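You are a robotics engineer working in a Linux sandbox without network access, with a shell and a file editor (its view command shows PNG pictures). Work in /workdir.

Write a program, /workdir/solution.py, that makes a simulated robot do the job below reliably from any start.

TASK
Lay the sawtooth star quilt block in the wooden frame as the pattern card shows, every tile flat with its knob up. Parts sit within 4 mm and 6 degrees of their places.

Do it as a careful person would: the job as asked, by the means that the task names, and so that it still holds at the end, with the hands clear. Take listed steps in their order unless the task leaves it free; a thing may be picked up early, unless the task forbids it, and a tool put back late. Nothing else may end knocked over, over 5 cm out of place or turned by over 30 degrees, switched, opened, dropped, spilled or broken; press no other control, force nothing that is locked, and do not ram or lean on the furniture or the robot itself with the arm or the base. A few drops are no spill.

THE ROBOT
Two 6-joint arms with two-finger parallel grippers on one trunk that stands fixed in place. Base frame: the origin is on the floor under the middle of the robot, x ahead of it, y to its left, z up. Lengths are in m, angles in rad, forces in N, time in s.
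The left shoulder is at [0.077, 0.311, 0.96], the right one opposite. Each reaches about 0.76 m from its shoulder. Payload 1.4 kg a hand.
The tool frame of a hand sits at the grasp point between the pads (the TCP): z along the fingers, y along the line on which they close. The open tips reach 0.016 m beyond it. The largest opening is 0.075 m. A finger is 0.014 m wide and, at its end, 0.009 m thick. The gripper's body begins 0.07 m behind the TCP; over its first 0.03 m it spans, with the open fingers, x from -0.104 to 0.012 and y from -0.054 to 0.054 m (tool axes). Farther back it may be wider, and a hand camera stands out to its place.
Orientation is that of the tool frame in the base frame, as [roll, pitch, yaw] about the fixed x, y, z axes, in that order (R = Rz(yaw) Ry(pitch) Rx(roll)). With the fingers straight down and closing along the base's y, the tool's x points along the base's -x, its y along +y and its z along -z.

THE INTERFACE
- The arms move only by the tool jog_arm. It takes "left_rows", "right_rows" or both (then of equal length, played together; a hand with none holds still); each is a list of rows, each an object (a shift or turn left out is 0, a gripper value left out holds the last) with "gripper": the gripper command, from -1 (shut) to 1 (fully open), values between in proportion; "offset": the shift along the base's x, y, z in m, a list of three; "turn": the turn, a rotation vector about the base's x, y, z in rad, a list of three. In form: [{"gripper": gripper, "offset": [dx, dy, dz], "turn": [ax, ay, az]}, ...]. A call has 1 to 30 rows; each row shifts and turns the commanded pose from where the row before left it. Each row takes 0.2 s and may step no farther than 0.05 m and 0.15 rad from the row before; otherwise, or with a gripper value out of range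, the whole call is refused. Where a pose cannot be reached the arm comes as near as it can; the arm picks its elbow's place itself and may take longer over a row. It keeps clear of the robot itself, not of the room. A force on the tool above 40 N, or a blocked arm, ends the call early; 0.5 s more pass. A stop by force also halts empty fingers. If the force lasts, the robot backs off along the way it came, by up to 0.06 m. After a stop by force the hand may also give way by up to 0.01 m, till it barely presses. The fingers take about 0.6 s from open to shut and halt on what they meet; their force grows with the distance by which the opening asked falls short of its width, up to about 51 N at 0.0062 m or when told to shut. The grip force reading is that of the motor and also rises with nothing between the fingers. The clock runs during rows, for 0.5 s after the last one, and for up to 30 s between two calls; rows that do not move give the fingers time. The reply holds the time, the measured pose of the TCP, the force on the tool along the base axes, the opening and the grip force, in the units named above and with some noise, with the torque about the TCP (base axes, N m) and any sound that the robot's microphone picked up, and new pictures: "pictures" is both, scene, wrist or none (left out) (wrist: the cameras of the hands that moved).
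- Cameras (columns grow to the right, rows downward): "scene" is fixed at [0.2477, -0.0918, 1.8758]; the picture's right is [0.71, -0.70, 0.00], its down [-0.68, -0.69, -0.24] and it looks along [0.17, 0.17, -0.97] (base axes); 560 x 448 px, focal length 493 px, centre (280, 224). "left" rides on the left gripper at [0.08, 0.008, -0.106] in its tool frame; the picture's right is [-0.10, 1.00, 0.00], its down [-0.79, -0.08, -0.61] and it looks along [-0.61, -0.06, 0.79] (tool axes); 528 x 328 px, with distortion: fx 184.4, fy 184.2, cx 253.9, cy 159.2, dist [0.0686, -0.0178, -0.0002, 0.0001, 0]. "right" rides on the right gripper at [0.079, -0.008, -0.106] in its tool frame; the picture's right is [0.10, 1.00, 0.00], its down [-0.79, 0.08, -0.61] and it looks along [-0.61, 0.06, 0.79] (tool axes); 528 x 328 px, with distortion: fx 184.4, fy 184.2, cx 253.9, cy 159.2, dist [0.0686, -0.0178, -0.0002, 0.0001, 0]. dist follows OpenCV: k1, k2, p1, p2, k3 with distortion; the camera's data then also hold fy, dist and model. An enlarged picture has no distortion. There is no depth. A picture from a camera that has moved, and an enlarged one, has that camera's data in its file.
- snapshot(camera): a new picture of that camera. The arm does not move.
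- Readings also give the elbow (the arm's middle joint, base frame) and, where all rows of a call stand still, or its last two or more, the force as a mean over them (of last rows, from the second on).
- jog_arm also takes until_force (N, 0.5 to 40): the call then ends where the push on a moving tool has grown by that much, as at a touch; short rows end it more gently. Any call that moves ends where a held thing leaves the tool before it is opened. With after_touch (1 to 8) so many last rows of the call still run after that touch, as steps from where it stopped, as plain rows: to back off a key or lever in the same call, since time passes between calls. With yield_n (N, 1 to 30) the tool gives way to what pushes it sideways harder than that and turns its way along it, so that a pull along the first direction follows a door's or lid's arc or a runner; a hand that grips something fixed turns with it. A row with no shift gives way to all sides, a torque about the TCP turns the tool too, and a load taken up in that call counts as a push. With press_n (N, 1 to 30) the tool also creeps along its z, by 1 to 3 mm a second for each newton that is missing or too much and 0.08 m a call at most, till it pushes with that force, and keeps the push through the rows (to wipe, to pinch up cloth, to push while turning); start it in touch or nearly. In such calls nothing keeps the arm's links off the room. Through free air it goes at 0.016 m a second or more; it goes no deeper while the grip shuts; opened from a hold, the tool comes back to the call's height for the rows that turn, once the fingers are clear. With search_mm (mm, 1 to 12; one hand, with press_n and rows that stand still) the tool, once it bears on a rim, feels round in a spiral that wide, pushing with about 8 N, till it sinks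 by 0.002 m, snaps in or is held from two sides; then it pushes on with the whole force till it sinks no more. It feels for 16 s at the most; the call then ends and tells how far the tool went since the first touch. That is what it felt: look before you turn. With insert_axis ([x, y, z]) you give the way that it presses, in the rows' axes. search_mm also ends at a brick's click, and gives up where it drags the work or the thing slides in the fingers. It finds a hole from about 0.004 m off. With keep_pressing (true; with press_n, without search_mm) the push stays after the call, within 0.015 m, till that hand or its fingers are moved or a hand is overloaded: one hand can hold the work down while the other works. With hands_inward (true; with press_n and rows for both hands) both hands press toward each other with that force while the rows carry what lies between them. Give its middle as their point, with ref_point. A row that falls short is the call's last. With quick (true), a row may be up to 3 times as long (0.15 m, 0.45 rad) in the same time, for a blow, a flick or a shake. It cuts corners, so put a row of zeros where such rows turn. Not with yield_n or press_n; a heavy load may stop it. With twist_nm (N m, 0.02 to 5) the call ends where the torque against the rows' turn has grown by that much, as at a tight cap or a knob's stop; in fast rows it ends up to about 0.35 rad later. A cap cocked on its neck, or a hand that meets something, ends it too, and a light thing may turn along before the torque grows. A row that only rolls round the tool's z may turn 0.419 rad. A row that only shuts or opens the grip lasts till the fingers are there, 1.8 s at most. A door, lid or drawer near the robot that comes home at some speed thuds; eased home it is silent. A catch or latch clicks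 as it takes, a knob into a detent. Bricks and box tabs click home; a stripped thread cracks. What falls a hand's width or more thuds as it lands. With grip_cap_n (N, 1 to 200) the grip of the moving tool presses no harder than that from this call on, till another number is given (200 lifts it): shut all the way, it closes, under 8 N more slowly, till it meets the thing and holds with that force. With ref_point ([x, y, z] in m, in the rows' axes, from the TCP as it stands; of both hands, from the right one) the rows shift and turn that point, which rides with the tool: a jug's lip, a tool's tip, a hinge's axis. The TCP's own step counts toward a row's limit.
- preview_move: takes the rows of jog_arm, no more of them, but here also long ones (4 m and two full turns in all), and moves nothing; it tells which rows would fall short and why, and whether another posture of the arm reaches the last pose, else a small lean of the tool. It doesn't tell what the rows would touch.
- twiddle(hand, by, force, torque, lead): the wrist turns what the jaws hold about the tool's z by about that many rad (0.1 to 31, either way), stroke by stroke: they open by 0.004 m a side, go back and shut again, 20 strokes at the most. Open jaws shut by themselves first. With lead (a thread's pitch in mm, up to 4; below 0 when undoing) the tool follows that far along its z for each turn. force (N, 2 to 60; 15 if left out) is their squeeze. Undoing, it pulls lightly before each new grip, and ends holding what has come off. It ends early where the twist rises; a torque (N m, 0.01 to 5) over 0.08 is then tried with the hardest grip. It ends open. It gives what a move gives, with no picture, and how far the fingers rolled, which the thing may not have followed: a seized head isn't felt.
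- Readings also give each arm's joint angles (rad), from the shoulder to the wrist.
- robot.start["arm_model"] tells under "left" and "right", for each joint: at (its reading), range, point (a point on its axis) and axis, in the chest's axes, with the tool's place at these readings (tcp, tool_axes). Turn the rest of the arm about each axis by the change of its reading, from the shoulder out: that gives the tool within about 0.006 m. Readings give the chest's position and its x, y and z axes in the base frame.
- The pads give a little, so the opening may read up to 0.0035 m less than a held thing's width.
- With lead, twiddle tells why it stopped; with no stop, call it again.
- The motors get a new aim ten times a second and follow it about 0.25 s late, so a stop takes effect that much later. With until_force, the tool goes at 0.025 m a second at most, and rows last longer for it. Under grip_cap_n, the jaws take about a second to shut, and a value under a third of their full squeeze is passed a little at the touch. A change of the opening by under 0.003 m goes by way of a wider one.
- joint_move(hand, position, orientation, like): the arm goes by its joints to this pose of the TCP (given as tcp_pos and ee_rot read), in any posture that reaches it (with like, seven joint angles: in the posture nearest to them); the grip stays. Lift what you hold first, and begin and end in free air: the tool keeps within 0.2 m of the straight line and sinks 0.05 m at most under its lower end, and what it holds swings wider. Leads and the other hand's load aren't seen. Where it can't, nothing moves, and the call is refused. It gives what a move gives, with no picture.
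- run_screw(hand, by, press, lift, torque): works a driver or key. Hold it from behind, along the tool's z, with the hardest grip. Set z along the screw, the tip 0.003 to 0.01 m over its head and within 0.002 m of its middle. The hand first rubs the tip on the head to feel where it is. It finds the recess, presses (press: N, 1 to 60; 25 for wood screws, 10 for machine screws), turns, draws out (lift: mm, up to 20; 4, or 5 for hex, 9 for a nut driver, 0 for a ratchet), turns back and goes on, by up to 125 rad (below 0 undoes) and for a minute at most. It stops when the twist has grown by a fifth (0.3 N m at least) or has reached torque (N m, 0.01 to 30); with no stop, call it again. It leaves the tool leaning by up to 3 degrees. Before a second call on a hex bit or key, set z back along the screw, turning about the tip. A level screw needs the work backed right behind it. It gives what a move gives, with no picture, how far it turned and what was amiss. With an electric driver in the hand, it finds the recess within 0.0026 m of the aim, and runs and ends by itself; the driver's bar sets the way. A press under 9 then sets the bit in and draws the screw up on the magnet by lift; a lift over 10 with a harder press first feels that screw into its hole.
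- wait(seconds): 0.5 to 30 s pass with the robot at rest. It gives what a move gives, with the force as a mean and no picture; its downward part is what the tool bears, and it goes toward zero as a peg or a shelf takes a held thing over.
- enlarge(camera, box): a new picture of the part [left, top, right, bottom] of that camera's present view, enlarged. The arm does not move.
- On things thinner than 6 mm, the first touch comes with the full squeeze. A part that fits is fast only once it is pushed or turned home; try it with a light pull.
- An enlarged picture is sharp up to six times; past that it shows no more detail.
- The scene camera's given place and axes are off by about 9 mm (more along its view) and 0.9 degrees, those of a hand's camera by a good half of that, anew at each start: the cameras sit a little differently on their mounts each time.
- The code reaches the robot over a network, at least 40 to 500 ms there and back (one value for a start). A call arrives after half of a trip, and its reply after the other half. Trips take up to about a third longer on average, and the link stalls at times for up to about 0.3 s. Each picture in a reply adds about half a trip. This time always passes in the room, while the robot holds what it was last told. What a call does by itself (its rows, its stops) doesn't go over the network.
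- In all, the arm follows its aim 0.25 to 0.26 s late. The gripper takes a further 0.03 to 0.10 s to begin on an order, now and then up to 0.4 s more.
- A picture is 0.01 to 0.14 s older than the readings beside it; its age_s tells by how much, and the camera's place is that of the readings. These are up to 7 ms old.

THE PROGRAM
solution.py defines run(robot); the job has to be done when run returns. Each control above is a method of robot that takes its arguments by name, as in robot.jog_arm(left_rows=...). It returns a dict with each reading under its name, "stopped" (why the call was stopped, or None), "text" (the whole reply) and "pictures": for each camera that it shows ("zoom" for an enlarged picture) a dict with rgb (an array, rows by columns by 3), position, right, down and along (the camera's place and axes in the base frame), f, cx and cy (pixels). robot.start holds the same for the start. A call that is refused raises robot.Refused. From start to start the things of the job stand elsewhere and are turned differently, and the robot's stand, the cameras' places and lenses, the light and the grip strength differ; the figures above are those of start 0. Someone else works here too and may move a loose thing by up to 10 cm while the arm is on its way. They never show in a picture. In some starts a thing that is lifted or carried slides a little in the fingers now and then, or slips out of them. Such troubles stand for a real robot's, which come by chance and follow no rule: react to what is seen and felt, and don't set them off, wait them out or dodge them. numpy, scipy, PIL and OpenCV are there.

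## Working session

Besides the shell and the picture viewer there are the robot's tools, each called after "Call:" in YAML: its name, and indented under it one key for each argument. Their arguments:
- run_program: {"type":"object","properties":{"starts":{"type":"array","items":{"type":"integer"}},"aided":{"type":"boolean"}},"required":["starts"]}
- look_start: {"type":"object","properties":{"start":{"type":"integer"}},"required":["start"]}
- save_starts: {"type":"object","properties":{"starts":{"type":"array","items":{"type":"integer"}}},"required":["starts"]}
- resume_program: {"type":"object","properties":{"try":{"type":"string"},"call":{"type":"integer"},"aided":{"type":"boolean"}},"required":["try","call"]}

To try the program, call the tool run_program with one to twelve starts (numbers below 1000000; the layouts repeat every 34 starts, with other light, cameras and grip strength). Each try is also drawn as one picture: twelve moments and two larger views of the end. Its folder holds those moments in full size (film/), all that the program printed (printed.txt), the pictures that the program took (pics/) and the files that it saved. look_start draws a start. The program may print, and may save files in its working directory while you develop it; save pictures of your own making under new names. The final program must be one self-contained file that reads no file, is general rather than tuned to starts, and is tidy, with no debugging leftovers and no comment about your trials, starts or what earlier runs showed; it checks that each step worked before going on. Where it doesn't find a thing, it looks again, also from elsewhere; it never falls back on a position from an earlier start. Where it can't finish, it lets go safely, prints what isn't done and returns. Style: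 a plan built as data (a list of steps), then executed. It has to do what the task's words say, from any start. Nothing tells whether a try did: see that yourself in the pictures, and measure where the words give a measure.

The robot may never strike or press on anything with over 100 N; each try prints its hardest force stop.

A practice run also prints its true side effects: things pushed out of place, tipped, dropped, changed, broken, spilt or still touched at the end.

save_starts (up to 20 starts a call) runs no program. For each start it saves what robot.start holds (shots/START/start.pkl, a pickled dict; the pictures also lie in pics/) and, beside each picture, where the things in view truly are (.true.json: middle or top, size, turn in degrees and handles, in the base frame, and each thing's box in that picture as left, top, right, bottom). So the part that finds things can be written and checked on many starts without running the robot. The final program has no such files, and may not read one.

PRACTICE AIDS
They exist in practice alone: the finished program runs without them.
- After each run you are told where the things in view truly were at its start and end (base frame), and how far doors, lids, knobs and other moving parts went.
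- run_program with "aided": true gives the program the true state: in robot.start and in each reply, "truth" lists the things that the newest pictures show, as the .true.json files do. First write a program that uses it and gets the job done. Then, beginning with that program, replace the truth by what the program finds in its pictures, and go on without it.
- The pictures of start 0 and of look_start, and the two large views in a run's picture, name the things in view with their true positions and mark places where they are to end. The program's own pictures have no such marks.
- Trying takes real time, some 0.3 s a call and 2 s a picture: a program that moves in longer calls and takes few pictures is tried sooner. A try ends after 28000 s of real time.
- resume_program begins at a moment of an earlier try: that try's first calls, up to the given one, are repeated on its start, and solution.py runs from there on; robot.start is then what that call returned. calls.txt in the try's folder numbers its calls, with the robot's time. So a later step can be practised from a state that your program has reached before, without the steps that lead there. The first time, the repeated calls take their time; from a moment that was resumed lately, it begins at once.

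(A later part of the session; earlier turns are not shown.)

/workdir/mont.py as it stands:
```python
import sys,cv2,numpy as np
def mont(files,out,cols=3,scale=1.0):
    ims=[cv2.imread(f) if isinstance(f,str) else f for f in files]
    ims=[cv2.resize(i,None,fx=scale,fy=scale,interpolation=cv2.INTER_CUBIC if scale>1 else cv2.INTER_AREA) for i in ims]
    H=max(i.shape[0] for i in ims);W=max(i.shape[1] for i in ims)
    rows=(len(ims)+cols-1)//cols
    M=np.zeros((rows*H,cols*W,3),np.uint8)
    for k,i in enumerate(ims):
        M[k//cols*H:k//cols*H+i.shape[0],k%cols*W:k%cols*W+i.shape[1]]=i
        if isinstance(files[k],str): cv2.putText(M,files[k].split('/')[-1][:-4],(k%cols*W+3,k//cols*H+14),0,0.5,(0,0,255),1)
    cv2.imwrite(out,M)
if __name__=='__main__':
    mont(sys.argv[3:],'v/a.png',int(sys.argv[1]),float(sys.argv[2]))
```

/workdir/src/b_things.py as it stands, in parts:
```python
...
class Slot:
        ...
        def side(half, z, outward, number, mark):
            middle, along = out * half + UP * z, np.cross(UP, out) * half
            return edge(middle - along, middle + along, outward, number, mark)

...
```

Call:
run_program:
  starts: [3,5,7,11,16,22]

```text
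start 3: the program ran to its end; ended at 4026 s after 3175 calls; force stops 0; side effects: none; picture: runs/015_start3/film.png
truly, at the start (base frame, m): quilt block frame middle [0.42, 0.01, 0.755], turned -90.0 degrees; square tile middle [0.394, 0.272, 0.76], turned -165.0 degrees; square tile middle [0.461, -0.265, 0.76], turned -90.0 degrees; square tile middle [0.474, 0.374, 0.756], turned 69.0 degrees; square tile middle [0.662, -0.321, 0.752], turned 21.0 degrees; large triangle tile middle [0.605, 0.082, 0.759], turned -178.0 degrees; large triangle tile middle [0.257, -0.213, 0.755], turned 132.0 degrees; large triangle tile middle [0.64, 0.201, 0.752], turned 110.0 degrees; large triangle tile middle [0.551, -0.265, 0.76], turned 94.0 degrees; small triangle tile middle [0.364, 0.38, 0.752], turned 65.0 degrees; small triangle tile middle [0.394, -0.202, 0.76], turned -17.0 degrees; small triangle tile middle [0.297, 0.32, 0.76], turned 96.0 degrees; small triangle tile middle [0.481, -0.345, 0.755], turned -21.0 degrees; small triangle tile middle [0.525, -0.171, 0.76], turned 112.0 degrees; small triangle tile middle [0.568, 0.376, 0.752], turned 175.0 degrees; small triangle tile middle [0.651, -0.191, 0.752], turned 126.0 degrees
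truly, at the end (base frame, m): quilt block frame middle [0.422, 0.012, 0.755], turned -90.0 degrees; square tile middle [0.354, 0.079, 0.766], turned 180.0 degrees; square tile middle [0.373, -0.055, 0.766], turned -90.0 degrees; square tile middle [0.49, 0.078, 0.766], turned 0.0 degrees; square tile middle [0.49, -0.056, 0.766], turned 90.0 degrees; large triangle tile middle [0.419, 0.08, 0.766], turned 180.0 degrees; large triangle tile middle [0.535, -0.228, 0.76], turned 60.0 degrees; large triangle tile middle [0.49, 0.011, 0.766], turned 90.0 degrees; large triangle tile middle [0.353, 0.013, 0.766], turned -90.0 degrees; small triangle tile middle [0.355, 0.034, 0.766], turned -91.0 degrees; small triangle tile middle [0.423, 0.199, 0.76], turned 0.0 degrees; small triangle tile middle [0.445, 0.08, 0.766], turned -179.0 degrees; small triangle tile middle [0.49, -0.012, 0.766], turned 90.0 degrees; small triangle tile middle [0.445, -0.055, 0.766], turned 0.0 degrees; small triangle tile middle [0.354, -0.009, 0.766], turned -90.0 degrees; small triangle tile middle [0.397, 0.079, 0.766], turned 180.0 degrees
Trying again: the red tile does not go in.
Trying again: a red tile is not where it was.
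Trying again: the yellow tile does not go in.
Trying again: the yellow tile does not go in.
Trying again: the yellow tile does not go in.
Trying again: the tile has shifted in the fingers.
Trying again: the yellow tile does not go in.
Trying again: the yellow tile does not go in.
Trying again: the blue tile does not go in.
Trying again: the blue tile does not go in.
Trying again: the blue tile does not go in.
Trying again: the blue tile does not go in.
Trying again: the blue tile does not go in.
Trying again: the blue tile does not go in.
Trying again: the red tile does not go in.
Trying again: the yellow tile does not go in.
Trying again: the yellow tile does not go in.
Trying again: the yellow tile does not go in.
Trying again: the yellow tile does not go in.
Trying again: the yellow tile does not go in.
Trying again: the yellow tile does not go in.
Trying again: the blue tile does not go in.
Trying again: the blue tile does not go in.
Trying again: the blue tile does not go in.
Trying again: the blue tile does not go in.
Trying again: the blue tile does not go in.
Trying again: the blue tile does not go in.
Trying again: the blue tile does not go in.
Trying again: the blue tile does not go in.
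Trying again: the blue tile does not go in.
Not laid: yellow small, blue large.

start 5: the program ran to its end; ended at 2773 s after 2248 calls; force stops 0; side effects: none; picture: runs/015_start5/film.png
truly, at the start (base frame, m): quilt block frame middle [0.37, -0.09, 0.755], turned -90.0 degrees; square tile middle [0.274, 0.122, 0.76], turned 127.0 degrees; square tile middle [0.542, -0.157, 0.76], turned 111.0 degrees; square tile middle [0.602, 0.052, 0.752], turned -19.0 degrees; square tile middle [0.249, -0.38, 0.76], turned 135.0 degrees; large triangle tile middle [0.552, -0.077, 0.76], turned 153.0 degrees; large triangle tile middle [0.387, -0.267, 0.76], turned -21.0 degrees; large triangle tile middle [0.53, 0.271, 0.757], turned 87.0 degrees; large triangle tile middle [0.501, -0.365, 0.76], turned 94.0 degrees; small triangle tile middle [0.276, 0.335, 0.752], turned -144.0 degrees; small triangle tile middle [0.615, -0.345, 0.752], turned 3.0 degrees; small triangle tile middle [0.274, 0.244, 0.76], turned -146.0 degrees; small triangle tile middle [0.634, -0.428, 0.752], turned 38.0 degrees; small triangle tile middle [0.434, -0.413, 0.76], turned 174.0 degrees; small triangle tile middle [0.362, 0.08, 0.76], turned 160.0 degrees; small triangle tile middle [0.32, -0.47, 0.752], turned -90.0 degrees
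truly, at the end (base frame, m): quilt block frame middle [0.371, -0.088, 0.755], turned -89.0 degrees; square tile middle [0.437, -0.019, 0.766], turned 90.0 degrees; square tile middle [0.44, -0.156, 0.766], turned 91.0 degrees; square tile middle [0.303, -0.155, 0.766], turned -89.0 degrees; square tile middle [0.302, -0.021, 0.766], turned -179.0 degrees; large triangle tile middle [0.37, -0.02, 0.766], turned -179.0 degrees; large triangle tile middle [0.374, -0.157, 0.766], turned 0.0 degrees; large triangle tile middle [0.302, -0.088, 0.766], turned -89.0 degrees; large triangle tile middle [0.439, -0.086, 0.766], turned 91.0 degrees; small triangle tile middle [0.392, -0.021, 0.766], turned 179.0 degrees; small triangle tile middle [0.349, -0.157, 0.766], turned 1.0 degrees; small triangle tile middle [0.304, -0.065, 0.766], turned -89.0 degrees; small triangle tile middle [0.439, -0.111, 0.766], turned 91.0 degrees; small triangle tile middle [0.304, -0.111, 0.766], turned -91.0 degrees; small triangle tile middle [0.437, -0.063, 0.766], turned 90.0 degrees; small triangle tile middle [0.396, -0.156, 0.766], turned 0.0 degrees
Trying again: the yellow tile does not go in.
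Trying again: the yellow tile does not go in.
Trying again: the yellow tile does not go in.
Trying again: the yellow tile does not lie right.
Trying again: the yellow tile does not go in.
Trying again: the yellow tile does not go in.
Trying again: the right arm was stopped: stopped in row 9 (right hand): the held thing left the tool; the commanded pose is now the measured one.
Trying again: the yellow tile does not go in.
Trying again: the yellow tile does not go in.
Trying again: the yellow tile does not go in.
Trying again: the blue tile does not go in.
Trying again: the blue tile does not go in.
Trying again: the tile has shifted in the fingers.
Trying again: the blue tile does not go in.
Trying again: the blue tile does not go in.
Trying again: the blue tile does not go in.
Trying again: the blue tile does not go in.
Trying again: the yellow tile does not go in.
Trying again: the yellow tile does not go in.
Trying again: the yellow tile does not go in.
Trying again: the yellow tile does not go in.
The block is laid.

start 7: the program ran to its end; ended at 1761 s after 1115 calls; force stops 0; side effects: none; picture: runs/015_start7/film.png
truly, at the start (base frame, m): quilt block frame middle [0.42, -0.04, 0.755], turned -90.0 degrees; square tile middle [0.298, 0.119, 0.76], turned -116.0 degrees; square tile middle [0.446, -0.286, 0.76], turned -83.0 degrees; square tile middle [0.364, 0.327, 0.756], turned 48.0 degrees; square tile middle [0.652, -0.209, 0.752], turned -128.0 degrees; large triangle tile middle [0.506, 0.236, 0.76], turned 175.0 degrees; large triangle tile middle [0.354, -0.309, 0.76], turned 26.0 degrees; large triangle tile middle [0.524, 0.333, 0.754], turned -104.0 degrees; large triangle tile middle [0.598, -0.373, 0.76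], turned -40.0 degrees; small triangle tile middle [0.287, 0.234, 0.76], turned 145.0 degrees; small triangle tile middle [0.342, -0.225, 0.76], turned -101.0 degrees; small triangle tile middle [0.278, 0.314, 0.758], turned 65.0 degrees; small triangle tile middle [0.485, -0.408, 0.752], turned 151.0 degrees; small triangle tile middle [0.27, -0.221, 0.76], turned -53.0 degrees; small triangle tile middle [0.412, 0.13, 0.76], turned 160.0 degrees; small triangle tile middle [0.413, -0.197, 0.76], turned -31.0 degrees
truly, at the end (base frame, m): quilt block frame middle [0.42, -0.04, 0.755], turned -90.0 degrees; square tile middle [0.486, -0.109, 0.766], turned 179.0 degrees; square tile middle [0.352, -0.108, 0.766], turned -91.0 degrees; square tile middle [0.353, 0.027, 0.766], turned 0.0 degrees; square tile middle [0.488, 0.028, 0.766], turned -90.0 degrees; large triangle tile middle [0.418, 0.028, 0.766], turned 180.0 degrees; large triangle tile middle [0.489, -0.038, 0.766], turned 90.0 degrees; large triangle tile middle [0.353, -0.039, 0.766], turned -89.0 degrees; large triangle tile middle [0.418, -0.108, 0.766], turned 0.0 degrees; small triangle tile middle [0.354, -0.017, 0.766], turned -90.0 degrees; small triangle tile middle [0.396, -0.107, 0.766], turned -1.0 degrees; small triangle tile middle [0.444, 0.027, 0.766], turned 180.0 degrees; small triangle tile middle [0.487, -0.065, 0.766], turned 89.0 degrees; small triangle tile middle [0.353, -0.064, 0.766], turned -91.0 degrees; small triangle tile middle [0.397, 0.026, 0.766], turned 180.0 degrees; small triangle tile middle [0.442, -0.107, 0.766], turned -1.0 degrees
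Trying again: the red tile does not go in.
Trying again: the red tile is not in the fingers.
Trying again: the red tile does not go in.
Trying again: the yellow tile does not go in.
Trying again: the tile has shifted in the fingers.
Trying again: a blue tile is not where it was.
The block is laid.

start 11: the program ran to its end; ended at 10 s after 7 calls; force stops 0; side effects: none; picture: runs/015_start11/film.png
truly, at the start (base frame, m): quilt block frame middle [0.47, -0.19, 0.755], turned -90.0 degrees; square tile middle [0.347, -0.007, 0.76], turned -138.0 degrees; square tile middle [0.526, -0.542, 0.758], turned 112.0 degrees; square tile middle [0.451, 0.196, 0.752], turned 30.0 degrees; square tile middle [0.655, -0.35, 0.759], turned -64.0 degrees; large triangle tile middle [0.63, 0.078, 0.76], turned 45.0 degrees; large triangle tile middle [0.332, -0.47, 0.761], turned -75.0 degrees; large triangle tile middle [0.686, -0.235, 0.752], turned -79.0 degrees; large triangle tile middle [0.634, -0.45, 0.76], turned 141.0 degrees; small triangle tile middle [0.64, 0.175, 0.752], turned -91.0 degrees; small triangle tile middle [0.448, -0.349, 0.76], turned 64.0 degrees; small triangle tile middle [0.487, -0.038, 0.76], turned -152.0 degrees; small triangle tile middle [0.5, -0.435, 0.76], turned 100.0 degrees; small triangle tile middle [0.359, -0.362, 0.76], turned 88.0 degrees; small triangle tile middle [0.538, 0.11, 0.76], turned -130.0 degrees; small triangle tile middle [0.535, -0.367, 0.76], turned 70.0 degrees
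truly, at the end (base frame, m): quilt block frame middle [0.47, -0.19, 0.755], turned -90.0 degrees; square tile middle [0.347, -0.007, 0.76], turned -138.0 degrees; square tile middle [0.526, -0.542, 0.758], turned 112.0 degrees; square tile middle [0.451, 0.196, 0.752], turned 30.0 degrees; square tile middle [0.655, -0.35, 0.759], turned -64.0 degrees; large triangle tile middle [0.63, 0.078, 0.76], turned 45.0 degrees; large triangle tile middle [0.332, -0.47, 0.761], turned -75.0 degrees; large triangle tile middle [0.686, -0.235, 0.752], turned -79.0 degrees; large triangle tile middle [0.634, -0.45, 0.76], turned 141.0 degrees; small triangle tile middle [0.64, 0.175, 0.752], turned -91.0 degrees; small triangle tile middle [0.448, -0.349, 0.76], turned 64.0 degrees; small triangle tile middle [0.487, -0.038, 0.76], turned -152.0 degrees; small triangle tile middle [0.5, -0.435, 0.76], turned 100.0 degrees; small triangle tile middle [0.359, -0.362, 0.76], turned 88.0 degrees; small triangle tile middle [0.538, 0.11, 0.76], turned -130.0 degrees; small triangle tile middle [0.535, -0.367, 0.76], turned 70.0 degrees
Gave up: the right arm was stopped: right hand out of reach, approached as far as the arm can: row 1 (row 1: joint 4 at its end (1 is at the shoulder); short by 0.003 m and 0.0 rad).
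Not laid: square, square, square, square, small, small, small, small, small, small, small, small, large, large, large, large.

start 16: the program ran to its end; ended at 4345 s after 3947 calls; force stops 0; side effects: none; picture: runs/015_start16/film.png
truly, at the start (base frame, m): quilt block frame middle [0.37, -0.04, 0.755], turned -90.0 degrees; square tile middle [0.286, 0.191, 0.76], turned -94.0 degrees; square tile middle [0.369, -0.227, 0.76], turned 141.0 degrees; square tile middle [0.528, -0.081, 0.76], turned 121.0 degrees; square tile middle [0.564, -0.176, 0.757], turned -122.0 degrees; large triangle tile middle [0.288, 0.341, 0.754], turned -84.0 degrees; large triangle tile middle [0.239, -0.342, 0.76], turned 150.0 degrees; large triangle tile middle [0.609, 0.126, 0.752], turned 111.0 degrees; large triangle tile middle [0.616, -0.362, 0.752], turned -116.0 degrees; small triangle tile middle [0.416, 0.222, 0.76], turned 159.0 degrees; small triangle tile middle [0.196, 0.001, 0.752], turned -146.0 degrees; small triangle tile middle [0.637, 0.236, 0.752], turned 90.0 degrees; small triangle tile middle [0.338, -0.315, 0.76], turned -160.0 degrees; small triangle tile middle [0.252, -0.215, 0.76], turned 18.0 degrees; small triangle tile middle [0.472, 0.12, 0.76], turned 148.0 degrees; small triangle tile middle [0.384, -0.399, 0.757], turned 120.0 degrees
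truly, at the end (base frame, m): quilt block frame middle [0.366, -0.044, 0.755], turned -90.0 degrees; square tile middle [0.306, 0.024, 0.766], turned -89.0 degrees; square tile middle [0.298, -0.112, 0.766], turned -89.0 degrees; square tile middle [0.435, -0.111, 0.766], turned 90.0 degrees; square tile middle [0.434, 0.025, 0.766], turned -90.0 degrees; large triangle tile middle [0.298, -0.044, 0.766], turned -90.0 degrees; large triangle tile middle [0.369, -0.112, 0.766], turned 0.0 degrees; large triangle tile middle [0.434, -0.044, 0.766], turned 90.0 degrees; large triangle tile middle [0.485, -0.277, 0.76], turned 0.0 degrees; small triangle tile middle [0.266, 0.105, 0.76], turned -120.0 degrees; small triangle tile middle [0.299, -0.022, 0.766], turned -89.0 degrees; small triangle tile middle [0.433, -0.067, 0.766], turned 90.0 degrees; small triangle tile middle [0.342, -0.112, 0.766], turned 0.0 degrees; small triangle tile middle [0.39, -0.11, 0.766], turned 0.0 degrees; small triangle tile middle [0.442, -0.217, 0.76], turned 60.0 degrees; small triangle tile middle [0.3, -0.065, 0.766], turned -90.0 degrees
ue tile does not go in.
Trying again: the blue tile does not go in.
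Trying again: the blue tile does not go in.
Trying again: the blue tile does not go in.
Trying again: the blue tile does not go in.
Trying again: the blue tile does not go in.
Trying again: the blue tile does not go in.
Trying again: the blue tile does not go in.
Trying again: the blue tile does not go in.
Trying again: the blue tile does not go in.
Trying again: the blue tile does not go in.
Trying again: the blue tile does not go in.
Trying again: the blue tile does not go in.
Trying again: the blue tile does not go in.
Trying again: the green tile does not go in.
Trying again: the green tile does not go in.
Trying again: the green tile does not go in.
Trying again: the green tile does not go in.
Trying again: the red tile does not go in.
Trying again: the red tile does not go in.
Trying again: the red tile does not go in.
Trying again: the red tile does not go in.
Trying again: the red tile does not go in.
Trying again: the red tile does not go in.
Trying again: the red tile is not in the fingers.
Trying again: the red tile is not in the fingers.
Trying again: the red tile is not in the fingers.
Trying again: the red tile is not in the fingers.
Trying again: the red tile is not in the fingers.
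Trying again: the red tile is not in the fingers.
Trying again: the red tile is not in the fingers.
Trying again: the red tile is not in the fingers.
Trying again: a yellow tile is not where it was.
Trying again: the yellow tile does not go in.
Trying again: the yellow tile does not go in.
Trying again: the yellow tile does not go in.
Trying again: the fingers missed the knob of a yellow tile.
Trying again: the yellow tile does not go in.
Trying again: the yellow tile does not go in.
Trying again: the blue tile does not go in.
Trying again: the blue tile does not go in.
Trying again: the blue tile does not go in.
Trying again: the blue tile does not go in.
Trying again: the blue tile does not go in.
Trying again: the blue tile does not go in.
Trying again: the blue tile does not go in.
Trying again: the blue tile does not go in.
Trying again: the blue tile does not go in.
Trying again: the blue tile does not go in.
Trying again: the blue tile does not go in.
Trying again: the right arm was stopped: right hand out of reach, approached as far as the arm can: row 11 (row 11: the arm would meet the robot's body; short by 0.001 m and 0.07 rad).
Not laid: red small, red small, yellow small, blue large.

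start 22: the program ran to its end; ended at 1476 s after 997 calls; force stops 0; side effects: none; picture: runs/015_start22/film.png
truly, at the start (base frame, m): quilt block frame middle [0.47, -0.09, 0.755], turned -90.0 degrees; square tile middle [0.519, 0.184, 0.76], turned -20.0 degrees; square tile middle [0.604, -0.366, 0.76], turned -172.0 degrees; square tile middle [0.429, 0.077, 0.76], turned 179.0 degrees; square tile middle [0.698, -0.373, 0.752], turned 176.0 degrees; large triangle tile middle [0.449, 0.185, 0.76], turned -85.0 degrees; large triangle tile middle [0.529, -0.375, 0.76], turned 95.0 degrees; large triangle tile middle [0.618, 0.277, 0.755], turned -29.0 degrees; large triangle tile middle [0.677, -0.203, 0.752], turned 32.0 degrees; small triangle tile middle [0.356, 0.276, 0.752], turned -175.0 degrees; small triangle tile middle [0.36, -0.28, 0.76], turned -98.0 degrees; small triangle tile middle [0.516, 0.262, 0.756], turned -70.0 degrees; small triangle tile middle [0.451, -0.439, 0.757], turned 169.0 degrees; small triangle tile middle [0.699, -0.301, 0.752], turned -5.0 degrees; small triangle tile middle [0.628, -0.017, 0.76], turned -44.0 degrees; small triangle tile middle [0.525, -0.268, 0.76], turned -75.0 degrees
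truly, at the end (base frame, m): quilt block frame middle [0.469, -0.089, 0.755], turned -90.0 degrees; square tile middle [0.402, -0.021, 0.766], turned -91.0 degrees; square tile middle [0.538, -0.021, 0.766], turned -90.0 degrees; square tile middle [0.401, -0.156, 0.766], turned 180.0 degrees; square tile middle [0.538, -0.156, 0.766], turned 180.0 degrees; large triangle tile middle [0.468, -0.021, 0.766], turned 179.0 degrees; large triangle tile middle [0.469, -0.156, 0.766], turned -1.0 degrees; large triangle tile middle [0.401, -0.089, 0.766], turned -90.0 degrees; large triangle tile middle [0.537, -0.089, 0.766], turned 90.0 degrees; small triangle tile middle [0.403, -0.066, 0.766], turned -89.0 degrees; small triangle tile middle [0.445, -0.155, 0.766], turned 0.0 degrees; small triangle tile middle [0.494, -0.022, 0.766], turned 179.0 degrees; small triangle tile middle [0.536, -0.111, 0.766], turned 89.0 degrees; small triangle tile middle [0.494, -0.155, 0.766], turned 0.0 degrees; small triangle tile middle [0.403, -0.111, 0.766], turned -90.0 degrees; small triangle tile middle [0.446, -0.022, 0.766], turned 179.0 degrees
Trying again: the red tile does not go in.
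Trying again: the red tile does not go in.
Trying again: the tile has shifted in the fingers.
Trying again: the tile has shifted in the fingers.
Trying again: the blue tile does not go in.
The block is laid.
```

```bash
cd /workdir; cat seg.py; grep -n TROUBLE runs/015_start22/dbg.txt; n=$(grep -n TROUBLE runs/015_start22/dbg.txt | head -1 | cut -d: -f1); sed -n "$((n-60)),${n}p" runs/015_start22/dbg.txt | grep -vE " frame " | cut -c1-170
```

```text
import sys,re
run,t0,t1=sys.argv[1],float(sys.argv[2]),float(sys.argv[3]); skip=sys.argv[4] if len(sys.argv)>4 else '^$'
for l in open(f'/workdir/runs/{run}/dbg.txt'):
    w=l.split()
    try: t=float(w[0])
    except: continue
    if t0<=t<=t1 and not re.search(skip,w[2]):
        l=re.sub(r' sd .*','',l); l=re.sub(r'-?\d+\.\d+',lambda m:f'{float(m.group()):.2f}' if abs(float(m.group()))<2 else f'{float(m.group()):.1f}',l)
        print(re.sub(r'\s+',' ',l).replace('[ ','[').replace(' ]',']').strip())
207: 449.4 v124 TROUBLE the red tile does not go in
271: 579.3 v162 TROUBLE the red tile does not go in
416: 836.8 v238 TROUBLE the tile has shifted in the fingers
501: 992.3 v281 TROUBLE the tile has shifted in the fingers
693:1334.4 v381 TROUBLE the blue tile does not go in
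 302.6 v89 tile red 0.597 119 [ 4.64 -7.7   8.85  4.4   0.13 -0.23]
 302.6 v89 grasp left 3.767 40.000 [-0.28  1.29  0.73  0.44  0.1  -0.14]
 306.4 v90 tile red 0.573 119 [ 1.64 11.21 17.28  1.46  1.92  0.07]
 306.4 v90 pick error 5.029 [ 1.48  2.77 -7.35]
 311.3 v91 tile red 0.530 114 [16.99  0.38 47.92  0.37 -1.67  1.04]
 311.3 v91 pick error 1.254 [ 0.12 -0.7   1.42]
 319.5 v91 pick left [-0.41  0.05  0.98]
 322.6 v92 held 0.459 96 [65.28 -8.95 31.74  0.17 -0.03 -0.28] 0.011
 322.6 v92 grip [  9.89 -17.83  27.77   1.02   0.04  -1.22]
 322.6 v92 destination True [525.6  -71.8  753.16] [-0.56  1.09  1.06  0.43 -0.46  0.58]
 328.8 v94 held 0.497 97 [-6.39 10.11 -0.17  0.26  0.13 -0.27] 0.011
 328.8 v94 neighbour 0.920 86 [-0.59 -2.16 -0.43  0.55  0.29  0.34]
 328.8 v94 entry [ 0.36 -0.61] 1.459
 328.8 v94 insert h 22.100 23.186 off [-46.06 -34.   -27.64   3.    -6.92   0.  ] room -5.833
 333.2 v96 held 0.416 97 [-10.02  18.96   1.23   0.67   0.28  -0.99] 0.011
 333.2 v96 insert h 8.740 10.173 off [-32.07  -4.95  -7.61   0.93  -1.02   0.  ] room 0.443
 341.7 v98 held 0.546 88 [-21.87 -26.9  -12.37  -2.64  -0.67   4.02] 0.011
 341.7 v98 insert h 1.782 3.024 off [ -5.93  21.3  -28.39  -2.29   4.41   0.  ] room -0.366
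 350.6 v100 held 0.603 87 [32.05  8.01  9.84  0.86 -0.01 -1.7 ] 0.011
 350.6 v100 insert h 2.118 4.468 off [-39.34  12.32  26.7   -0.28  -3.04   0.  ] room -1.332
 359.8 v102 held 0.501 91 [-4.47 -2.6   4.68 -0.69 -0.25  1.34] 0.011
 359.8 v102 insert h 3.260 4.233 off [-18.43   1.26   4.28   0.21   2.13   0.  ] room 1.117
 368.2 v104 held 0.572 88 [ 4.32  4.58 -3.76  0.67  0.24 -1.32] 0.011
 368.2 v104 insert h 2.334 3.672 off [-32.43  -3.97   5.93   0.71  -1.37   0.  ] room 0.561
 373.9 v106 held 0.517 90 [-6.37  6.1   2.4  -0.28 -0.06  0.8 ] 0.011
 373.9 v106 insert h 3.165 4.564 off [-31.32  -1.95  -3.17   0.03   1.1    0.  ] room 1.394
 378.2 v108 held 0.522 85 [  5.5  -11.81  -0.1   -0.24  -0.14   0.02] 0.011
 378.2 v108 insert h -1.891 -1.071 off [-18.87  -2.59   2.35   0.39   1.53   0.34] room 1.001
 387.0 v110 held 0.591 88 [-31.49  18.68 -14.99   0.95   0.59  -1.18] 0.011
 387.0 v110 insert h 1.567 4.292 off [-50.54   9.5  -31.29  -0.26  -1.93   0.  ] room -0.927
 391.2 v112 held 0.515 85 [29.21 -6.92 13.11 -0.1  -0.28 -0.14] 0.011
 391.2 v112 insert h 2.583 3.247 off [  0.33 -17.28  31.49   4.03   1.36   0.  ] room -3.532
 400.4 v114 held 0.481 92 [-3.71  4.45  2.07 -0.11  0.    0.4 ] 0.011
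 400.4 v114 insert h 5.791 6.495 off [-16.98  -4.87  -6.2   -1.51  -1.15   0.  ] room 0.108
 408.7 v116 held 0.535 88 [ 8.57 -1.18 -2.98  0.57  0.15 -1.28] 0.011
 408.7 v116 insert h 3.915 4.245 off [-11.31 -15.08   6.96   0.01  -1.7    0.  ] room 0.247
 417.0 v118 held 0.598 86 [-37.33   3.19 -12.89  -0.81   0.08   1.8 ] 0.011
 417.0 v118 insert h 0.888 1.680 off [-16.58   0.18 -38.82  -1.37   0.82   0.  ] room 0.686
 423.9 v120 held 0.547 88 [33.23  0.06 15.74  0.22 -0.27 -0.56] 0.011
 423.9 v120 insert h 4.149 5.079 off [-18.98  -0.97  31.31   0.52  -0.35   0.  ] room -0.021
 431.5 v122 held 0.576 86 [-35.08   1.68 -15.39  -0.39   0.24   0.94] 0.011
 431.5 v122 insert h 1.895 3.075 off [-19.36   5.82 -23.37  -0.58   1.57   0.  ] room 1.267
 440.9 v124 held 0.595 88 [ 39.13 -27.94  20.47  -0.79  -0.66   0.95] 0.011
 440.9 v124 insert h 2.963 3.895 off [-0.67 15.   33.15 -1.51  0.77  0.  ] room -0.376
 449.4 v124 TROUBLE the red tile does not go in
```

```bash
cd /workdir && cat > ins.py <<'E'
import sys,re,numpy as np
for run in sys.argv[1:]:
    print('==',run); cur=None; lean=0
    for l in open(f'runs/{run}/dbg.txt'):
        w=l.replace('[',' ').replace(']',' ').split()
        if len(w)<3: continue
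        if w[2]=='grasp': lean=float(w[5]); side=w[3]
        if w[2]=='choose': col=w[3]
        if w[2]=='destination' and w[3]=='True': cur=dict(t=w[0],n=0,s=[],q=w[7:13],room=None,pos=w[4:6])
        if cur is None: continue
        if w[2]=='held': cur['s'].append(float(w[3]))
        if w[2]=='entry': cur['room']=float(w[5])
        if w[2]=='insert': cur['n']+=1
        if w[2] in('laid','TROUBLE'):
            print(f"{cur['t']:>7} {col[:3]} {side[0]} L{lean:3.0f} q2 {float(cur['q'][2]):.1f} q4 {float(cur['q'][4]):4.1f} q5 {float(cur['q'][5]):4.1f} n{cur['n']:2d} sup {np.mean(cur['s'] or [0]):.2f} room {cur['room']}",' '.join(w[2:] if w[2]=='laid' else w[-3:])); cur=None
E
python3 ins.py 015_start22 015_start7 015_start5 | cut -c1-110
```

```text
== 015_start22
  120.8 gre r L 24 q2 1.1 q4  0.1 q5 -0.2 n 4 sup 0.70 room 1.12 laid 0.761 -1.96 0.16 0.39
  163.0 gre l L  6 q2 0.9 q4 -0.0 q5  0.1 n 5 sup 0.78 room 1.12 laid 0.853 3.48 -0.16 0.05
  213.0 gre r L 18 q2 2.1 q4  0.1 q5 -0.1 n 4 sup 0.70 room 1.12 laid 0.832 0.33 -0.46 0.58
  267.7 gre r L 35 q2 1.8 q4 -0.2 q5  0.3 n 4 sup 0.75 room 1.12 laid 0.636 2.29 0.16 -0.52
  322.6 red l L 40 q2 1.1 q4 -0.5 q5  0.6 n16 sup 0.54 room 1.459 not go in
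  485.0 red r L 18 q2 1.3 q4 -0.0 q5  0.2 n16 sup 0.70 room 1.436 not go in
  580.8 red r L 18 q2 1.4 q4 -0.0 q5  0.2 n15 sup 0.70 room 1.46 laid 0.786 32.14 0.53 -1.52
  675.5 red r L  0 q2 1.2 q4  0.1 q5  1.1 n 4 sup 0.74 room 1.455 laid 0.843 -1.71 0.45 -0.07
  762.1 red r L 10 q2 1.2 q4  0.1 q5  0.4 n 3 sup 0.81 room 1.291 laid 0.624 -4. 0.76 1.08
  819.3 red r L 40 q2 2.1 q4 -0.3 q5  0.4 n 3 sup 0.65 room 1.456 in the fingers
  840.9 red r L 40 q2 2.1 q4 -0.3 q5  0.5 n12 sup 0.60 room 1.456 laid 0.742 0.63 0.6 0.33
  943.1 yel r L  0 q2 1.0 q4  0.0 q5  1.6 n 3 sup 0.74 room 0.809 laid 0.675 3.34 -0.76 -0.32
  986.5 yel l L 24 q2 1.0 q4  0.0 q5 -0.1 n 1 sup 0.67 room 1.49 in the fingers
 1029.9 yel r L 12 q2 0.8 q4  0.1 q5 -0.4 n 5 sup 0.71 room 1.483 laid 0.699 1.88 -0.55 -0.47
 1085.0 yel l L 10 q2 1.0 q4 -0.2 q5 -1.7 n 5 sup 0.73 room 1.416 laid 0.657 29.1 -0.54 -0.8
 1138.3 yel r L  0 q2 1.5 q4  0.0 q5 -0.6 n 5 sup 0.73 room 1.441 laid 0.710 14.61 -0.9 -0.29
 1184.8 blu r L 35 q2 1.4 q4  0.5 q5 -0.8 n 6 sup 0.76 room 0.032 laid 0.766 -17.43 -0.19 -1.99
 1235.8 blu l L 18 q2 1.1 q4 -0.1 q5  0.3 n16 sup 0.74 room 0.919 not go in
 1336.2 blu l L 18 q2 0.9 q4 -0.2 q5  0.4 n 3 sup 0.76 room 0.919 laid 0.847 -18.09 -1.49 0.38
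 1371.2 blu l L 24 q2 1.2 q4 -0.0 q5 -0.0 n 4 sup 0.73 room 0.307 laid 0.860 -3.66 -1.02 0.24
 1421.5 blu r L  0 q2 1.4 q4  0.0 q5  0.8 n 5 sup 0.77 room 1.07 laid 0.572 -9. -0.35 -0.19
== 015_start7
  134.5 gre r L 30 q2 1.4 q4  0.1 q5 -0.2 n 4 sup 0.68 room 1.12 laid 0.691 -0.98 -0.32 -0.05
  186.4 gre l L  0 q2 1.4 q4 -0.1 q5  0.0 n11 sup 0.82 room 1.12 laid 0.785 -0.59 0.52 0.96
  289.7 gre r L  0 q2 1.8 q4  0.0 q5  0.2 n 8 sup 0.79 room 1.12 laid 0.826 10.14 0.17 -0.77
  356.9 gre r L  6 q2 1.2 q4 -0.0 q5  0.1 n 5 sup 0.81 room 1.12 laid 0.720 -2.75 -0. 0.27
  420.7 red l L 30 q2 1.5 q4 -0.1 q5  0.1 n16 sup 0.57 room 1.459 not go in
  561.5 red l L 30 q2 1.4 q4 -0.1 q5  0.1 n 2 sup 0.50 room 1.459 in the fingers
  586.8 red l L 30 q2 1.4 q4 -0.1 q5  0.1 n16 sup 0.56 room 1.458 not go in
  717.3 red l L 30 q2 1.4 q4 -0.1 q5  0.1 n11 sup 0.61 room 1.459 laid 0.633 11.66 -0.8 0.16
  819.5 red l L  0 q2 1.1 q4 -0.0 q5 -0.2 n 4 sup 0.74 room 1.346 laid 0.793 4.37 0.94 -0.59
  873.2 red r L  0 q2 1.6 q4  0.0 q5  0.1 n 8 sup 0.71 room 1.453 laid 0.744 7.07 -1.36 -0.54
  953.6 red r L  0 q2 1.1 q4  0.0 q5 -0.1 n 6 sup 0.66 room 1.457 laid 0.904 7.43 -3.04 -1.18
 1015.7 yel r L  0 q2 1.1 q4  0.0 q5  0.9 n 6 sup 0.75 room 1.403 laid 0.618 -1.14 0.12 0.88
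 1080.8 yel l L 20 q2 1.0 q4 -0.4 q5 -1.6 n13 sup 0.68 room 1.308 laid 0.555 4.08 0.7 0.12
 1202.5 yel l L  0 q2 1.4 q4 -0.1 q5 -1.2 n16 sup 0.77 room 1.489 not go in
 1284.6 yel l L  0 q2 1.4 q4 -0.1 q5 -1.2 n 5 sup 0.75 room 1.489 laid 0.513 3.68 -1.44 1.13
 1337.6 yel r L  0 q2 1.7 q4 -0.0 q5 -0.7 n11 sup 0.77 room 0.425 in the fingers
 1436.1 yel r L  0 q2 1.6 q4  0.0 q5  0.2 n 7 sup 0.69 room 0.641 laid 0.630 2.18 -0.49 0.08
 1505.5 blu r L 12 q2 1.1 q4  0.1 q5 -0.3 n 3 sup 0.71 room 0.851 laid 0.647 2.21 0.37 2.4
 1556.8 blu l L  6 q2 1.1 q4 -0.1 q5 -0.4 n 5 sup 0.79 room 0.734 laid 0.881 0.07 -3.07 0.74
 1616.6 blu l L 12 q2 1.5 q4  0.1 q5 -0.6 n 6 sup 0.78 room 0.889 laid 0.775 12.54 -0.24 0.56
 1687.6 blu r L 18 q2 1.9 q4  0.0 q5 -0.1 n 5 sup 0.80 room -0.142 laid 0.810 -2.27 -2.04 -1.26
== 015_start5
  147.0 gre r L  6 q2 1.1 q4  0.0 q5  0.1 n 5 sup 0.73 room 1.12 laid 0.831 5.35 0.09 0.12
  188.2 gre r L 10 q2 1.4 q4  0.0 q5  0.1 n 4 sup 0.78 room 1.12 laid 0.902 0.9 -0.16 0.48
  229.7 gre l L 35 q2 1.6 q4 -0.3 q5  0.4 n 5 sup 0.88 room 1.12 laid 0.916 1.89 -0.6 -0.3
  282.5 gre r L 12 q2 1.7 q4 -0.1 q5  0.4 n 4 sup 0.77 room 1.12 laid 0.694 3.5 -0.31 -0.31
  315.2 red r L  0 q2 1.2 q4 -0.0 q5  0.1 n 8 sup 0.72 room 1.458 laid 0.839 -3.06 -0.47 0.7
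  384.0 red l L  0 q2 1.2 q4 -0.0 q5  0.4 n 6 sup 0.82 room 1.455 laid 0.763 2.05 -0.93 -0.34
  433.8 red r L  0 q2 2.0 q4 -0.0 q5 -0.3 n 6 sup 0.78 room 1.457 laid 0.765 14.06 0.51 -0.39
  486.6 red r L  0 q2 1.6 q4  0.0 q5 -0.3 n 4 sup 0.69 room 1.454 laid 0.836 -4.45 0.43 -0.58
  531.1 yel r L 24 q2 2.0 q4  0.0 q5 -0.1 n 7 sup 0.67 room 1.457 laid 0.908 2.09 0.67 0.05
  597.1 yel l L  6 q2 1.0 q4 -0.0 q5  0.7 n16 sup 0.77 room 1.128 not go in
  666.1 yel l L  6 q2 0.8 q4 -0.0 q5  0.7 n16 sup 0.78 room 1.143 not go in
  767.6 yel l L  0 q2 1.1 q4  0.0 q5 -1.2 n16 sup 0.73 room 1.137 not go in
  879.4 yel l L  0 q2 1.1 q4  0.0 q5 -1.3 n 3 sup 0.77 room 1.137 laid 0.761 -29.11 -3.56 0.24
  918.6 yel l L 12 q2 1.1 q4  0.0 q5 -0.3 n 6 sup 0.76 room 1.468 laid 0.728 -18.27 -1.59 -0.06
  966.5 yel l L  0 q2 1.2 q4  0.0 q5 -0.5 n 9 sup 0.86 room 1.416 laid 0.869 1.91 -0.09 0.34
 1044.3 yel r L 18 q2 2.3 q4 -0.2 q5  0.5 n16 sup 0.70 room 1.25 not go in
 1155.8 yel r L 18 q2 2.3 q4 -0.1 q5  0.5 n16 sup 0.76 room 1.436 not go in
 1247.4 yel r L  0 q2 1.9 q4  0.0 q5 -0.3 n 0 sup 0.00 room None the measured one
 1276.3 yel r L  0 q2 1.9 q4  0.0 q5 -0.2 n16 sup 0.75 room 1.454 not go in
 1332.4 yel r L  0 q2 1.8 q4  0.0 q5 -0.3 n16 sup 0.74 room 1.412 not go in
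 1418.4 yel r L  0 q2 2.0 q4  0.0 q5 -1.0 n16 sup 0.70 room 1.3 not go in
 1522.1 blu r L  0 q2 1.2 q4  0.0 q5  0.2 n 6 sup 0.75 room 0.72 laid 0.776 1.52 0.55 1.95
 1574.9 blu r L 30 q2 2.1 q4  0.0 q5 -0.0 n 6 sup 0.79 room 0.602 laid 0.734 3.6 -0.32 0.67
 1635.4 blu l L  6 q2 1.2 q4 -0.0 q5  0.7 n16 sup 0.83 room 1.025 not go in
 1734.8 blu l L  6 q2 1.1 q4  0.1 q5  0.7 n16 sup 0.82 room 1.108 not go in
 1820.4 blu l L  6 q2 0.9 q4  0.1 q5  0.7 n15 sup 0.81 room 1.124 in the fingers
 1902.6 blu l L  6 q2 1.1 q4  0.0 q5  0.0 n11 sup 0.88 room 1.125 laid 0.875 1.41 -0.95 0.62
 1984.5 blu r L  0 q2 1.9 q4  0.0 q5  1.1 n16 sup 0.85 room 1.071 not go in
 2056.2 blu r L  0 q2 1.9 q4  0.0 q5  1.1 n16 sup 0.86 room 1.171 not go in
 2129.0 blu r L  0 q2 1.9 q4  0.0 q5  1.1 n16 sup 0.85 room 1.107 not go in
 2221.5 blu r L 10 q2 1.6 q4  0.1 q5  0.3 n16 sup 0.74 room 1.107 not go in
 2296.0 blu r L 10 q2 1.7 q4  0.1 q5  0.3 n 5 sup 0.74 room 1.107 laid 0.762 1.71 -0.79 -0.76
 2350.8 yel r L  0 q2 2.2 q4  0.0 q5 -1.7 n16 sup 0.72 room 0.784 not go in
 2429.6 yel r L  0 q2 2.3 q4 -0.1 q5 -1.6 n16 sup 0.71 room 0.619 not go in
 2504.9 yel r L  0 q2 2.3 q4 -0.2 q5 -1.6 n16 sup 0.70 room 0.949 not go in
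 2605.5 yel l L 18 q2 1.0 q4  0.0 q5 -0.0 n16 sup 0.67 room 1.071 not go in
 2715.3 yel l L 18 q2 1.0 q4 -0.0 q5 -0.0 n 8 sup 0.68 room 1.439 laid 0.932 1.68 0.96 -0.88
```

```bash
cd /workdir && python3 seg.py 015_start5 597 670 'frame|held' | cut -c1-120; echo; python3 seg.py 015_start5 1984 2058 'frame|held' | cut -c1-120; echo; python3 seg.py 015_start22 485 582 'frame|held' | cut -c1-120
```

```text
597.1 v184 grip [4.4 -34.2 -1.45 1.33 -0.32 -1.69]
597.1 v184 destination True [400.0 -36.2 754.6] [-0.81 1.09 0.96 1.07 -0.04 0.72]
601.1 v186 neighbour 0.87 99 [1.22 -1.84 -3.9 -1.97 -0.18 0.04]
601.1 v186 neighbour 0.66 68 [0.06 0.10 -9.4 0.16 0.26 -0.01]
601.1 v186 entry [-1.87 0.38] 1.13
601.1 v186 insert h 26.0 26.4 off [-33.6 -34.9 -0.88 1.62 -4.8 0.] room -3.3
603.9 v188 insert h 10.0 11.1 off [-11.8 7.1 -3.8 0.51 -2.6 0.] room -1.11
611.3 v190 insert h 4.2 4.9 off [5.6 0.16 1.59 0.45 -0.33 0.] room 1.22
614.0 v192 insert h 3.5 4.3 off [3.0 11.9 -0.94 -0.46 2.0 0.] room -0.60
621.3 v194 insert h 3.4 3.8 off [0.93 1.27 -0.79 0.03 -0.84 0.] room 0.67
623.9 v196 insert h 3.0 3.7 off [7.4 8.7 0.25 -0.06 -0.77 0.] room 0.76
626.3 v198 insert h 2.8 3.6 off [11.7 9.4 1.82 -0.12 -0.47 0.] room 0.95
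628.8 v200 insert h 2.8 3.9 off [14.8 18.6 0.02 -0.18 -0.69 0.] room 0.83
631.4 v202 insert h 2.1 3.6 off [9.9 28.4 -4.2 -0.15 -0.18 0.] room 0.93
633.9 v204 insert h 2.6 3.1 off [4.4 -0.66 1.76 -0.05 -0.47 0.] room 1.03
638.4 v206 insert h 1.70 2.6 off [-4.7 15.9 -4.6 -0.30 0.38 0.] room 0.78
640.9 v208 insert h 2.9 4.1 off [-2.2 20.1 -5.1 -1.33 1.48 0.] room -0.26
648.1 v210 insert h -0.07 0.94 off [-13.4 10.0 -2.6 1.47 -2.6 0.] room -1.15
655.2 v212 insert h 3.2 4.2 off [15.0 6.3 -0.33 0.17 -0.82 0.] room 0.71
657.7 v214 insert h 2.1 3.5 off [16.0 26.6 -5.2 -0.04 0.62 0.] room 0.69
660.2 v216 insert h 2.6 3.4 off [12.5 4.1 -0.76 -0.14 0.13 0.] room 0.98
664.6 v216 TROUBLE the yellow tile does not go in
666.1 v217 destination True [400.2 -35.2 754.2] [-0.81 1.16 0.84 1.16 -0.03 0.70]
668.8 v219 neighbour 0.85 98 [1.02 -1.82 1.88 0.07 0.12 0.05]
668.8 v219 neighbour 0.64 69 [-0.24 0.03 2.1 -0.04 -0.01 -0.]
668.8 v219 entry [-1.85 0.38] 1.14
668.8 v219 insert h 20.6 21.4 off [-43.4 -22.4 -5.6 1.84 -3.8 0.] room -2.3

1984.5 v693 grip [6.2 25.0 -0.09 -0.41 0.55 0.37]
1984.5 v693 destination True [366.2 -164.3 753.5] [0.32 0.57 1.94 0.61 0.02 1.09]
1987.1 v695 neighbour 0.77 58 [0.10 -0.80 9.1 0.56 -0.55 0.01]
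1987.1 v695 entry [-0.33 -0.23] 1.07
1987.1 v695 insert h 24.7 25.0 off [19.8 -76.6 0.28 10.2 4.2 0.] room -3.5
1989.6 v697 insert h 7.3 8.1 off [-7.3 -23.8 -2.6 3.2 0.88 0.] room -0.92
1996.4 v699 insert h 2.0 3.3 off [-21.4 -16.2 -0.52 -0.68 -2.4 0.] room -1.11
2003.3 v701 insert h 3.3 3.7 off [-2.8 -15.5 1.97 0.29 1.15 0.] room -0.16
2010.2 v703 insert h 3.6 4.3 off [-12.4 -15.3 -6.2 -0.28 -0.29 0.] room 0.79
2012.7 v705 insert h -2.4 0.39 off [-13.7 -32.2 -0.10 0.24 -0.47 0.] room 0.86
2015.1 v707 insert h -3.0 0.43 off [-11.4 -38.7 2.3 0.37 -0.44 0.07] room 0.89
2022.0 v709 insert h 2.9 4.8 off [-12.4 -37.0 -7.5 0.24 0.40 0.] room 0.34
2025.9 v711 insert h 3.5 4.4 off [-11.6 -17.9 -7.9 -0.60 0.15 0.] room 0.57
2028.3 v713 insert h -3.7 0.07 off [-15.7 -42.9 -8.9 0.66 -0.15 0.53] room 0.82
2033.8 v715 insert h 2.7 5.0 off [-14.5 -41.8 -1.72 -0.32 0.25 0.] room 0.73
2036.2 v717 insert h -4.3 0.67 off [-9.9 -56.7 -1.40 0.26 0.10 0.65] room 0.90
2043.1 v719 insert h 2.9 5.9 off [-16.2 -52.6 1.84 0.06 -0.06 0.] room 1.07
2043.1 v721 insert h 3.2 4.8 off [-12.1 -34.8 -3.7 -0.71 0.18 0.] room 0.72
2046.5 v723 insert h -4.7 0.88 off [-13.8 -62.8 3.1 0.56 -0.04 0.64] room 0.86
2049.2 v725 insert h 6.7 7.9 off [13.9 -11.7 4.5 3.4 2.7 0.] room -1.79
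2054.8 v725 TROUBLE the blue tile does not go in
2056.2 v726 destination True [365.4 -164.9 753.6] [0.32 0.56 1.95 0.60 0.02 1.10]

485.0 v130 grip [78.3 37.1 43.0 0.49 -0.57 -0.48]
485.0 v130 destination True [524.7 -72.6 753.0] [0.47 0.91 1.30 0.48 -0.02 0.20]
490.9 v132 neighbour 0.81 89 [0.57 -0.39 -0.91 -0.10 -0.11 0.04]
490.9 v132 entry [0.34 -0.72] 1.44
490.9 v132 insert h 21.3 22.8 off [34.7 -63.1 5.2 7.6 7.8 0.] room -6.2
493.7 v134 insert h 9.5 9.7 off [14.0 -12.9 11.9 1.80 0.18 0.] room -0.72
500.8 v136 insert h 1.48 2.2 off [20.4 -1.11 17.2 0.09 -1.53 0.] room 0.32
508.1 v138 insert h 1.79 3.1 off [32.4 6.1 -9.4 0.11 -0.12 0.] room 1.21
510.7 v140 insert h -5.4 -0.66 off [-17.8 94.0 -80.1 -2.8 -0.83 2.8] room -1.26
515.3 v142 insert h 9.9 16.1 off [66.8 -113.8 65.3 7.8 1.01 0.] room -8.1
520.8 v144 insert h 1.92 2.1 off [5.7 -6.1 -5.0 0.97 0.45 0.] room 0.41
525.1 v146 insert h 4.7 5.3 off [16.0 1.96 10.2 0.01 2.1 0.] room 1.11
532.7 v148 insert h 3.6 4.1 off [7.1 1.34 2.5 -0.72 -0.27 0.] room 0.81
535.4 v150 insert h -6.6 -0.64 off [-41.6 96.7 -68.4 -3.8 -1.09 3.1] room -1.09
540.6 v152 insert h 12.5 13.7 off [-14.7 -36.7 -5.5 5.7 3.0 0.] room -4.3
550.1 v154 insert h -3.7 4.6 off [61.8 -132.2 77.1 1.51 0.94 0.] room -2.2
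555.9 v156 insert h 19.3 21.0 off [-8.8 -26.8 -17.9 7.0 4.2 0.] room -5.8
560.3 v158 insert h 9.6 10.6 off [22.1 -31.2 20.1 3.0 2. 0.] room -2.2
567.5 v160 insert h 1.84 3.1 off [22.1 -17.2 16.3 0.37 -1.19 0.] room 0.58
570.1 v162 insert h -0.92 -0.61 off [-6.7 -1.03 -10.4 -0.40 -1.96 0.] room -0.36
579.3 v162 TROUBLE the red tile does not go in
580.8 v163 destination True [524.2 -71.5 753.2] [0.48 0.88 1.37 0.41 -0.02 0.20]
```

```bash
cd /workdir && cat L.py; cat t20.py; cat t11.py
```

```text
"""log helpers"""
import pickle,glob,cv2,numpy as np
import quilt as Q
from quilt import *
from mont import mont
np.set_printoptions(precision=2,suppress=True,linewidth=200)
def load(run): return pickle.load(open(f'/workdir/runs/{run}/log.pkl','rb'))
def mkview(d):
    p=dict(d['picture']); p['rgb']=cv2.imdecode(p['png'],cv2.IMREAD_COLOR)
    v=View(p,d['camera'],d['hand']); v.hidden=v.covering([apply(d['hand'],b) for b in [*finger_bodies(d['width']),PALM]]); v.raw=p['rgb']; return v
def img(d,label=None):
    im=cv2.imdecode(d['picture']['png'],cv2.IMREAD_COLOR)[...,::-1].copy()
    if label is not None: cv2.putText(im,str(label),(4,16),0,0.6,(0,0,255),2)
    return im
def show(log,idx,cols=3,scale=1.0,out='v/a.png'):
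    mont([cv2.resize(img(log['views'][i],i),(528,328)) for i in idx],out,cols,scale)
def draw(v,pose,edges,sc=2,im=None):
    if im is None: im=cv2.resize(v.raw[...,::-1].astype(np.uint8),None,fx=sc,fy=sc,interpolation=cv2.INTER_CUBIC)
    E=edges(apply(inv(pose),v.camera[:3,3]))
    for u,m in zip(v.project(apply(pose,E[:,:3])),E[:,9]): cv2.circle(im,tuple(np.round((u+.5)*sc-.5).astype(int).tolist()),1,[(255,255,0),(255,255,0),(0,255,0),(255,0,255),(0,0,255)][int(m)],-1)
    return im
if __name__=='__main__':
    import sys
    show(load(sys.argv[1]),[int(a) for a in sys.argv[4:]],int(sys.argv[2]),float(sys.argv[3]))
from L import *
import sys
ims=[];logs={}
for a in sys.argv[3:]:
    run,i=a.split(':'); run=run if '_' in run else '009_start'+run
    if run not in logs: logs[run]=load(run)
    ims.append(cv2.resize(img(logs[run]['views'][int(i)],a),None,fx=float(sys.argv[2]),fy=float(sys.argv[2]),interpolation=cv2.INTER_CUBIC))
mont(ims,'v/a.png',int(sys.argv[1]),1)
from L import *
import sys
np.set_printoptions(precision=0,suppress=True,linewidth=200,formatter={'float':lambda x:f'{x:5.0f}'})
for run in sys.argv[1:]:
    log=load(run)
    for m in log['moves']:
        d=m['goal']-m['start']
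        print(m['side'][0],'d',1000*d,'last',1000*m['last'],'err',1000*(m['q']-m['goal']),'aim-q',1000*(m['aim']-m['q']),'q2 %.2f'%m['goal'][2], m['stopped'] or '')
    for p in log['pulses']:
        print('P step',1000*p['step'],'swing',1000*p['swing'],'got',1000*p['got'])
```

```bash
cd /workdir && ls -la runs/015_start5/log.pkl && python3 t20.py 3 0.95 015_start5:{193,194,200,203,204,210,704,705,707} && python3 seg.py 015_start5 620 635 | cut -c1-150
```

```text
-rw-r--r-- 1 agent agent 100440626 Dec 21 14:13 runs/015_start5/log.pkl
621.3 v193 frame 0.88 286 [-1.15 -0.60 0.46 0.26 -0.21 0.68]
621.3 v194 held 0.72 97 [8.3 -8.2 3.8 0.71 0.34 -0.84] 0.01
621.3 v194 insert h 3.4 3.8 off [0.93 1.27 -0.79 0.03 -0.84 0.] room 0.67
623.9 v195 frame 0.89 285 [-0.87 -0.34 1.33 0.56 0.71 0.10]
623.9 v196 held 0.66 63 [-7.8 -6.8 1.49 -0.08 0.10 -0.04] 0.01
623.9 v196 insert h 3.0 3.7 off [7.4 8.7 0.25 -0.06 -0.77 0.] room 0.76
626.3 v197 frame 0.89 284 [-0.46 -0.98 0.44 0.19 0.17 0.15]
626.3 v198 held 0.69 61 [-0.01 -3.8 1.80 -0.19 -0.07 0.16] 0.01
626.3 v198 insert h 2.8 3.6 off [11.7 9.4 1.82 -0.12 -0.47 0.] room 0.95
628.8 v199 frame 0.89 284 [-0.59 -1.01 0.23 0.42 0.38 0.06]
628.8 v200 held 0.70 61 [-9.7 -3.6 -1.21 0.06 0.14 -0.22] 0.01
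628.8 v200 insert h 2.8 3.9 off [14.8 18.6 0.02 -0.18 -0.69 0.] room 0.83
631.4 v201 frame 0.87 284 [-0.29 -0.89 0.09 0.15 0.12 0.05]
631.4 v202 held 0.90 60 [-9.3 5.7 -3.8 -0.40 -0.16 0.43] 0.01
631.4 v202 insert h 2.1 3.6 off [9.9 28.4 -4.2 -0.15 -0.18 0.] room 0.93
633.9 v203 frame 0.88 284 [0.10 -0.52 -0.04 -0.40 -0.40 -0.15]
633.9 v204 held 0.73 96 [29.6 6.2 4.1 0.32 -0.16 -0.02] 0.01
633.9 v204 insert h 2.6 3.1 off [4.4 -0.66 1.76 -0.05 -0.47 0.] room 1.03
```

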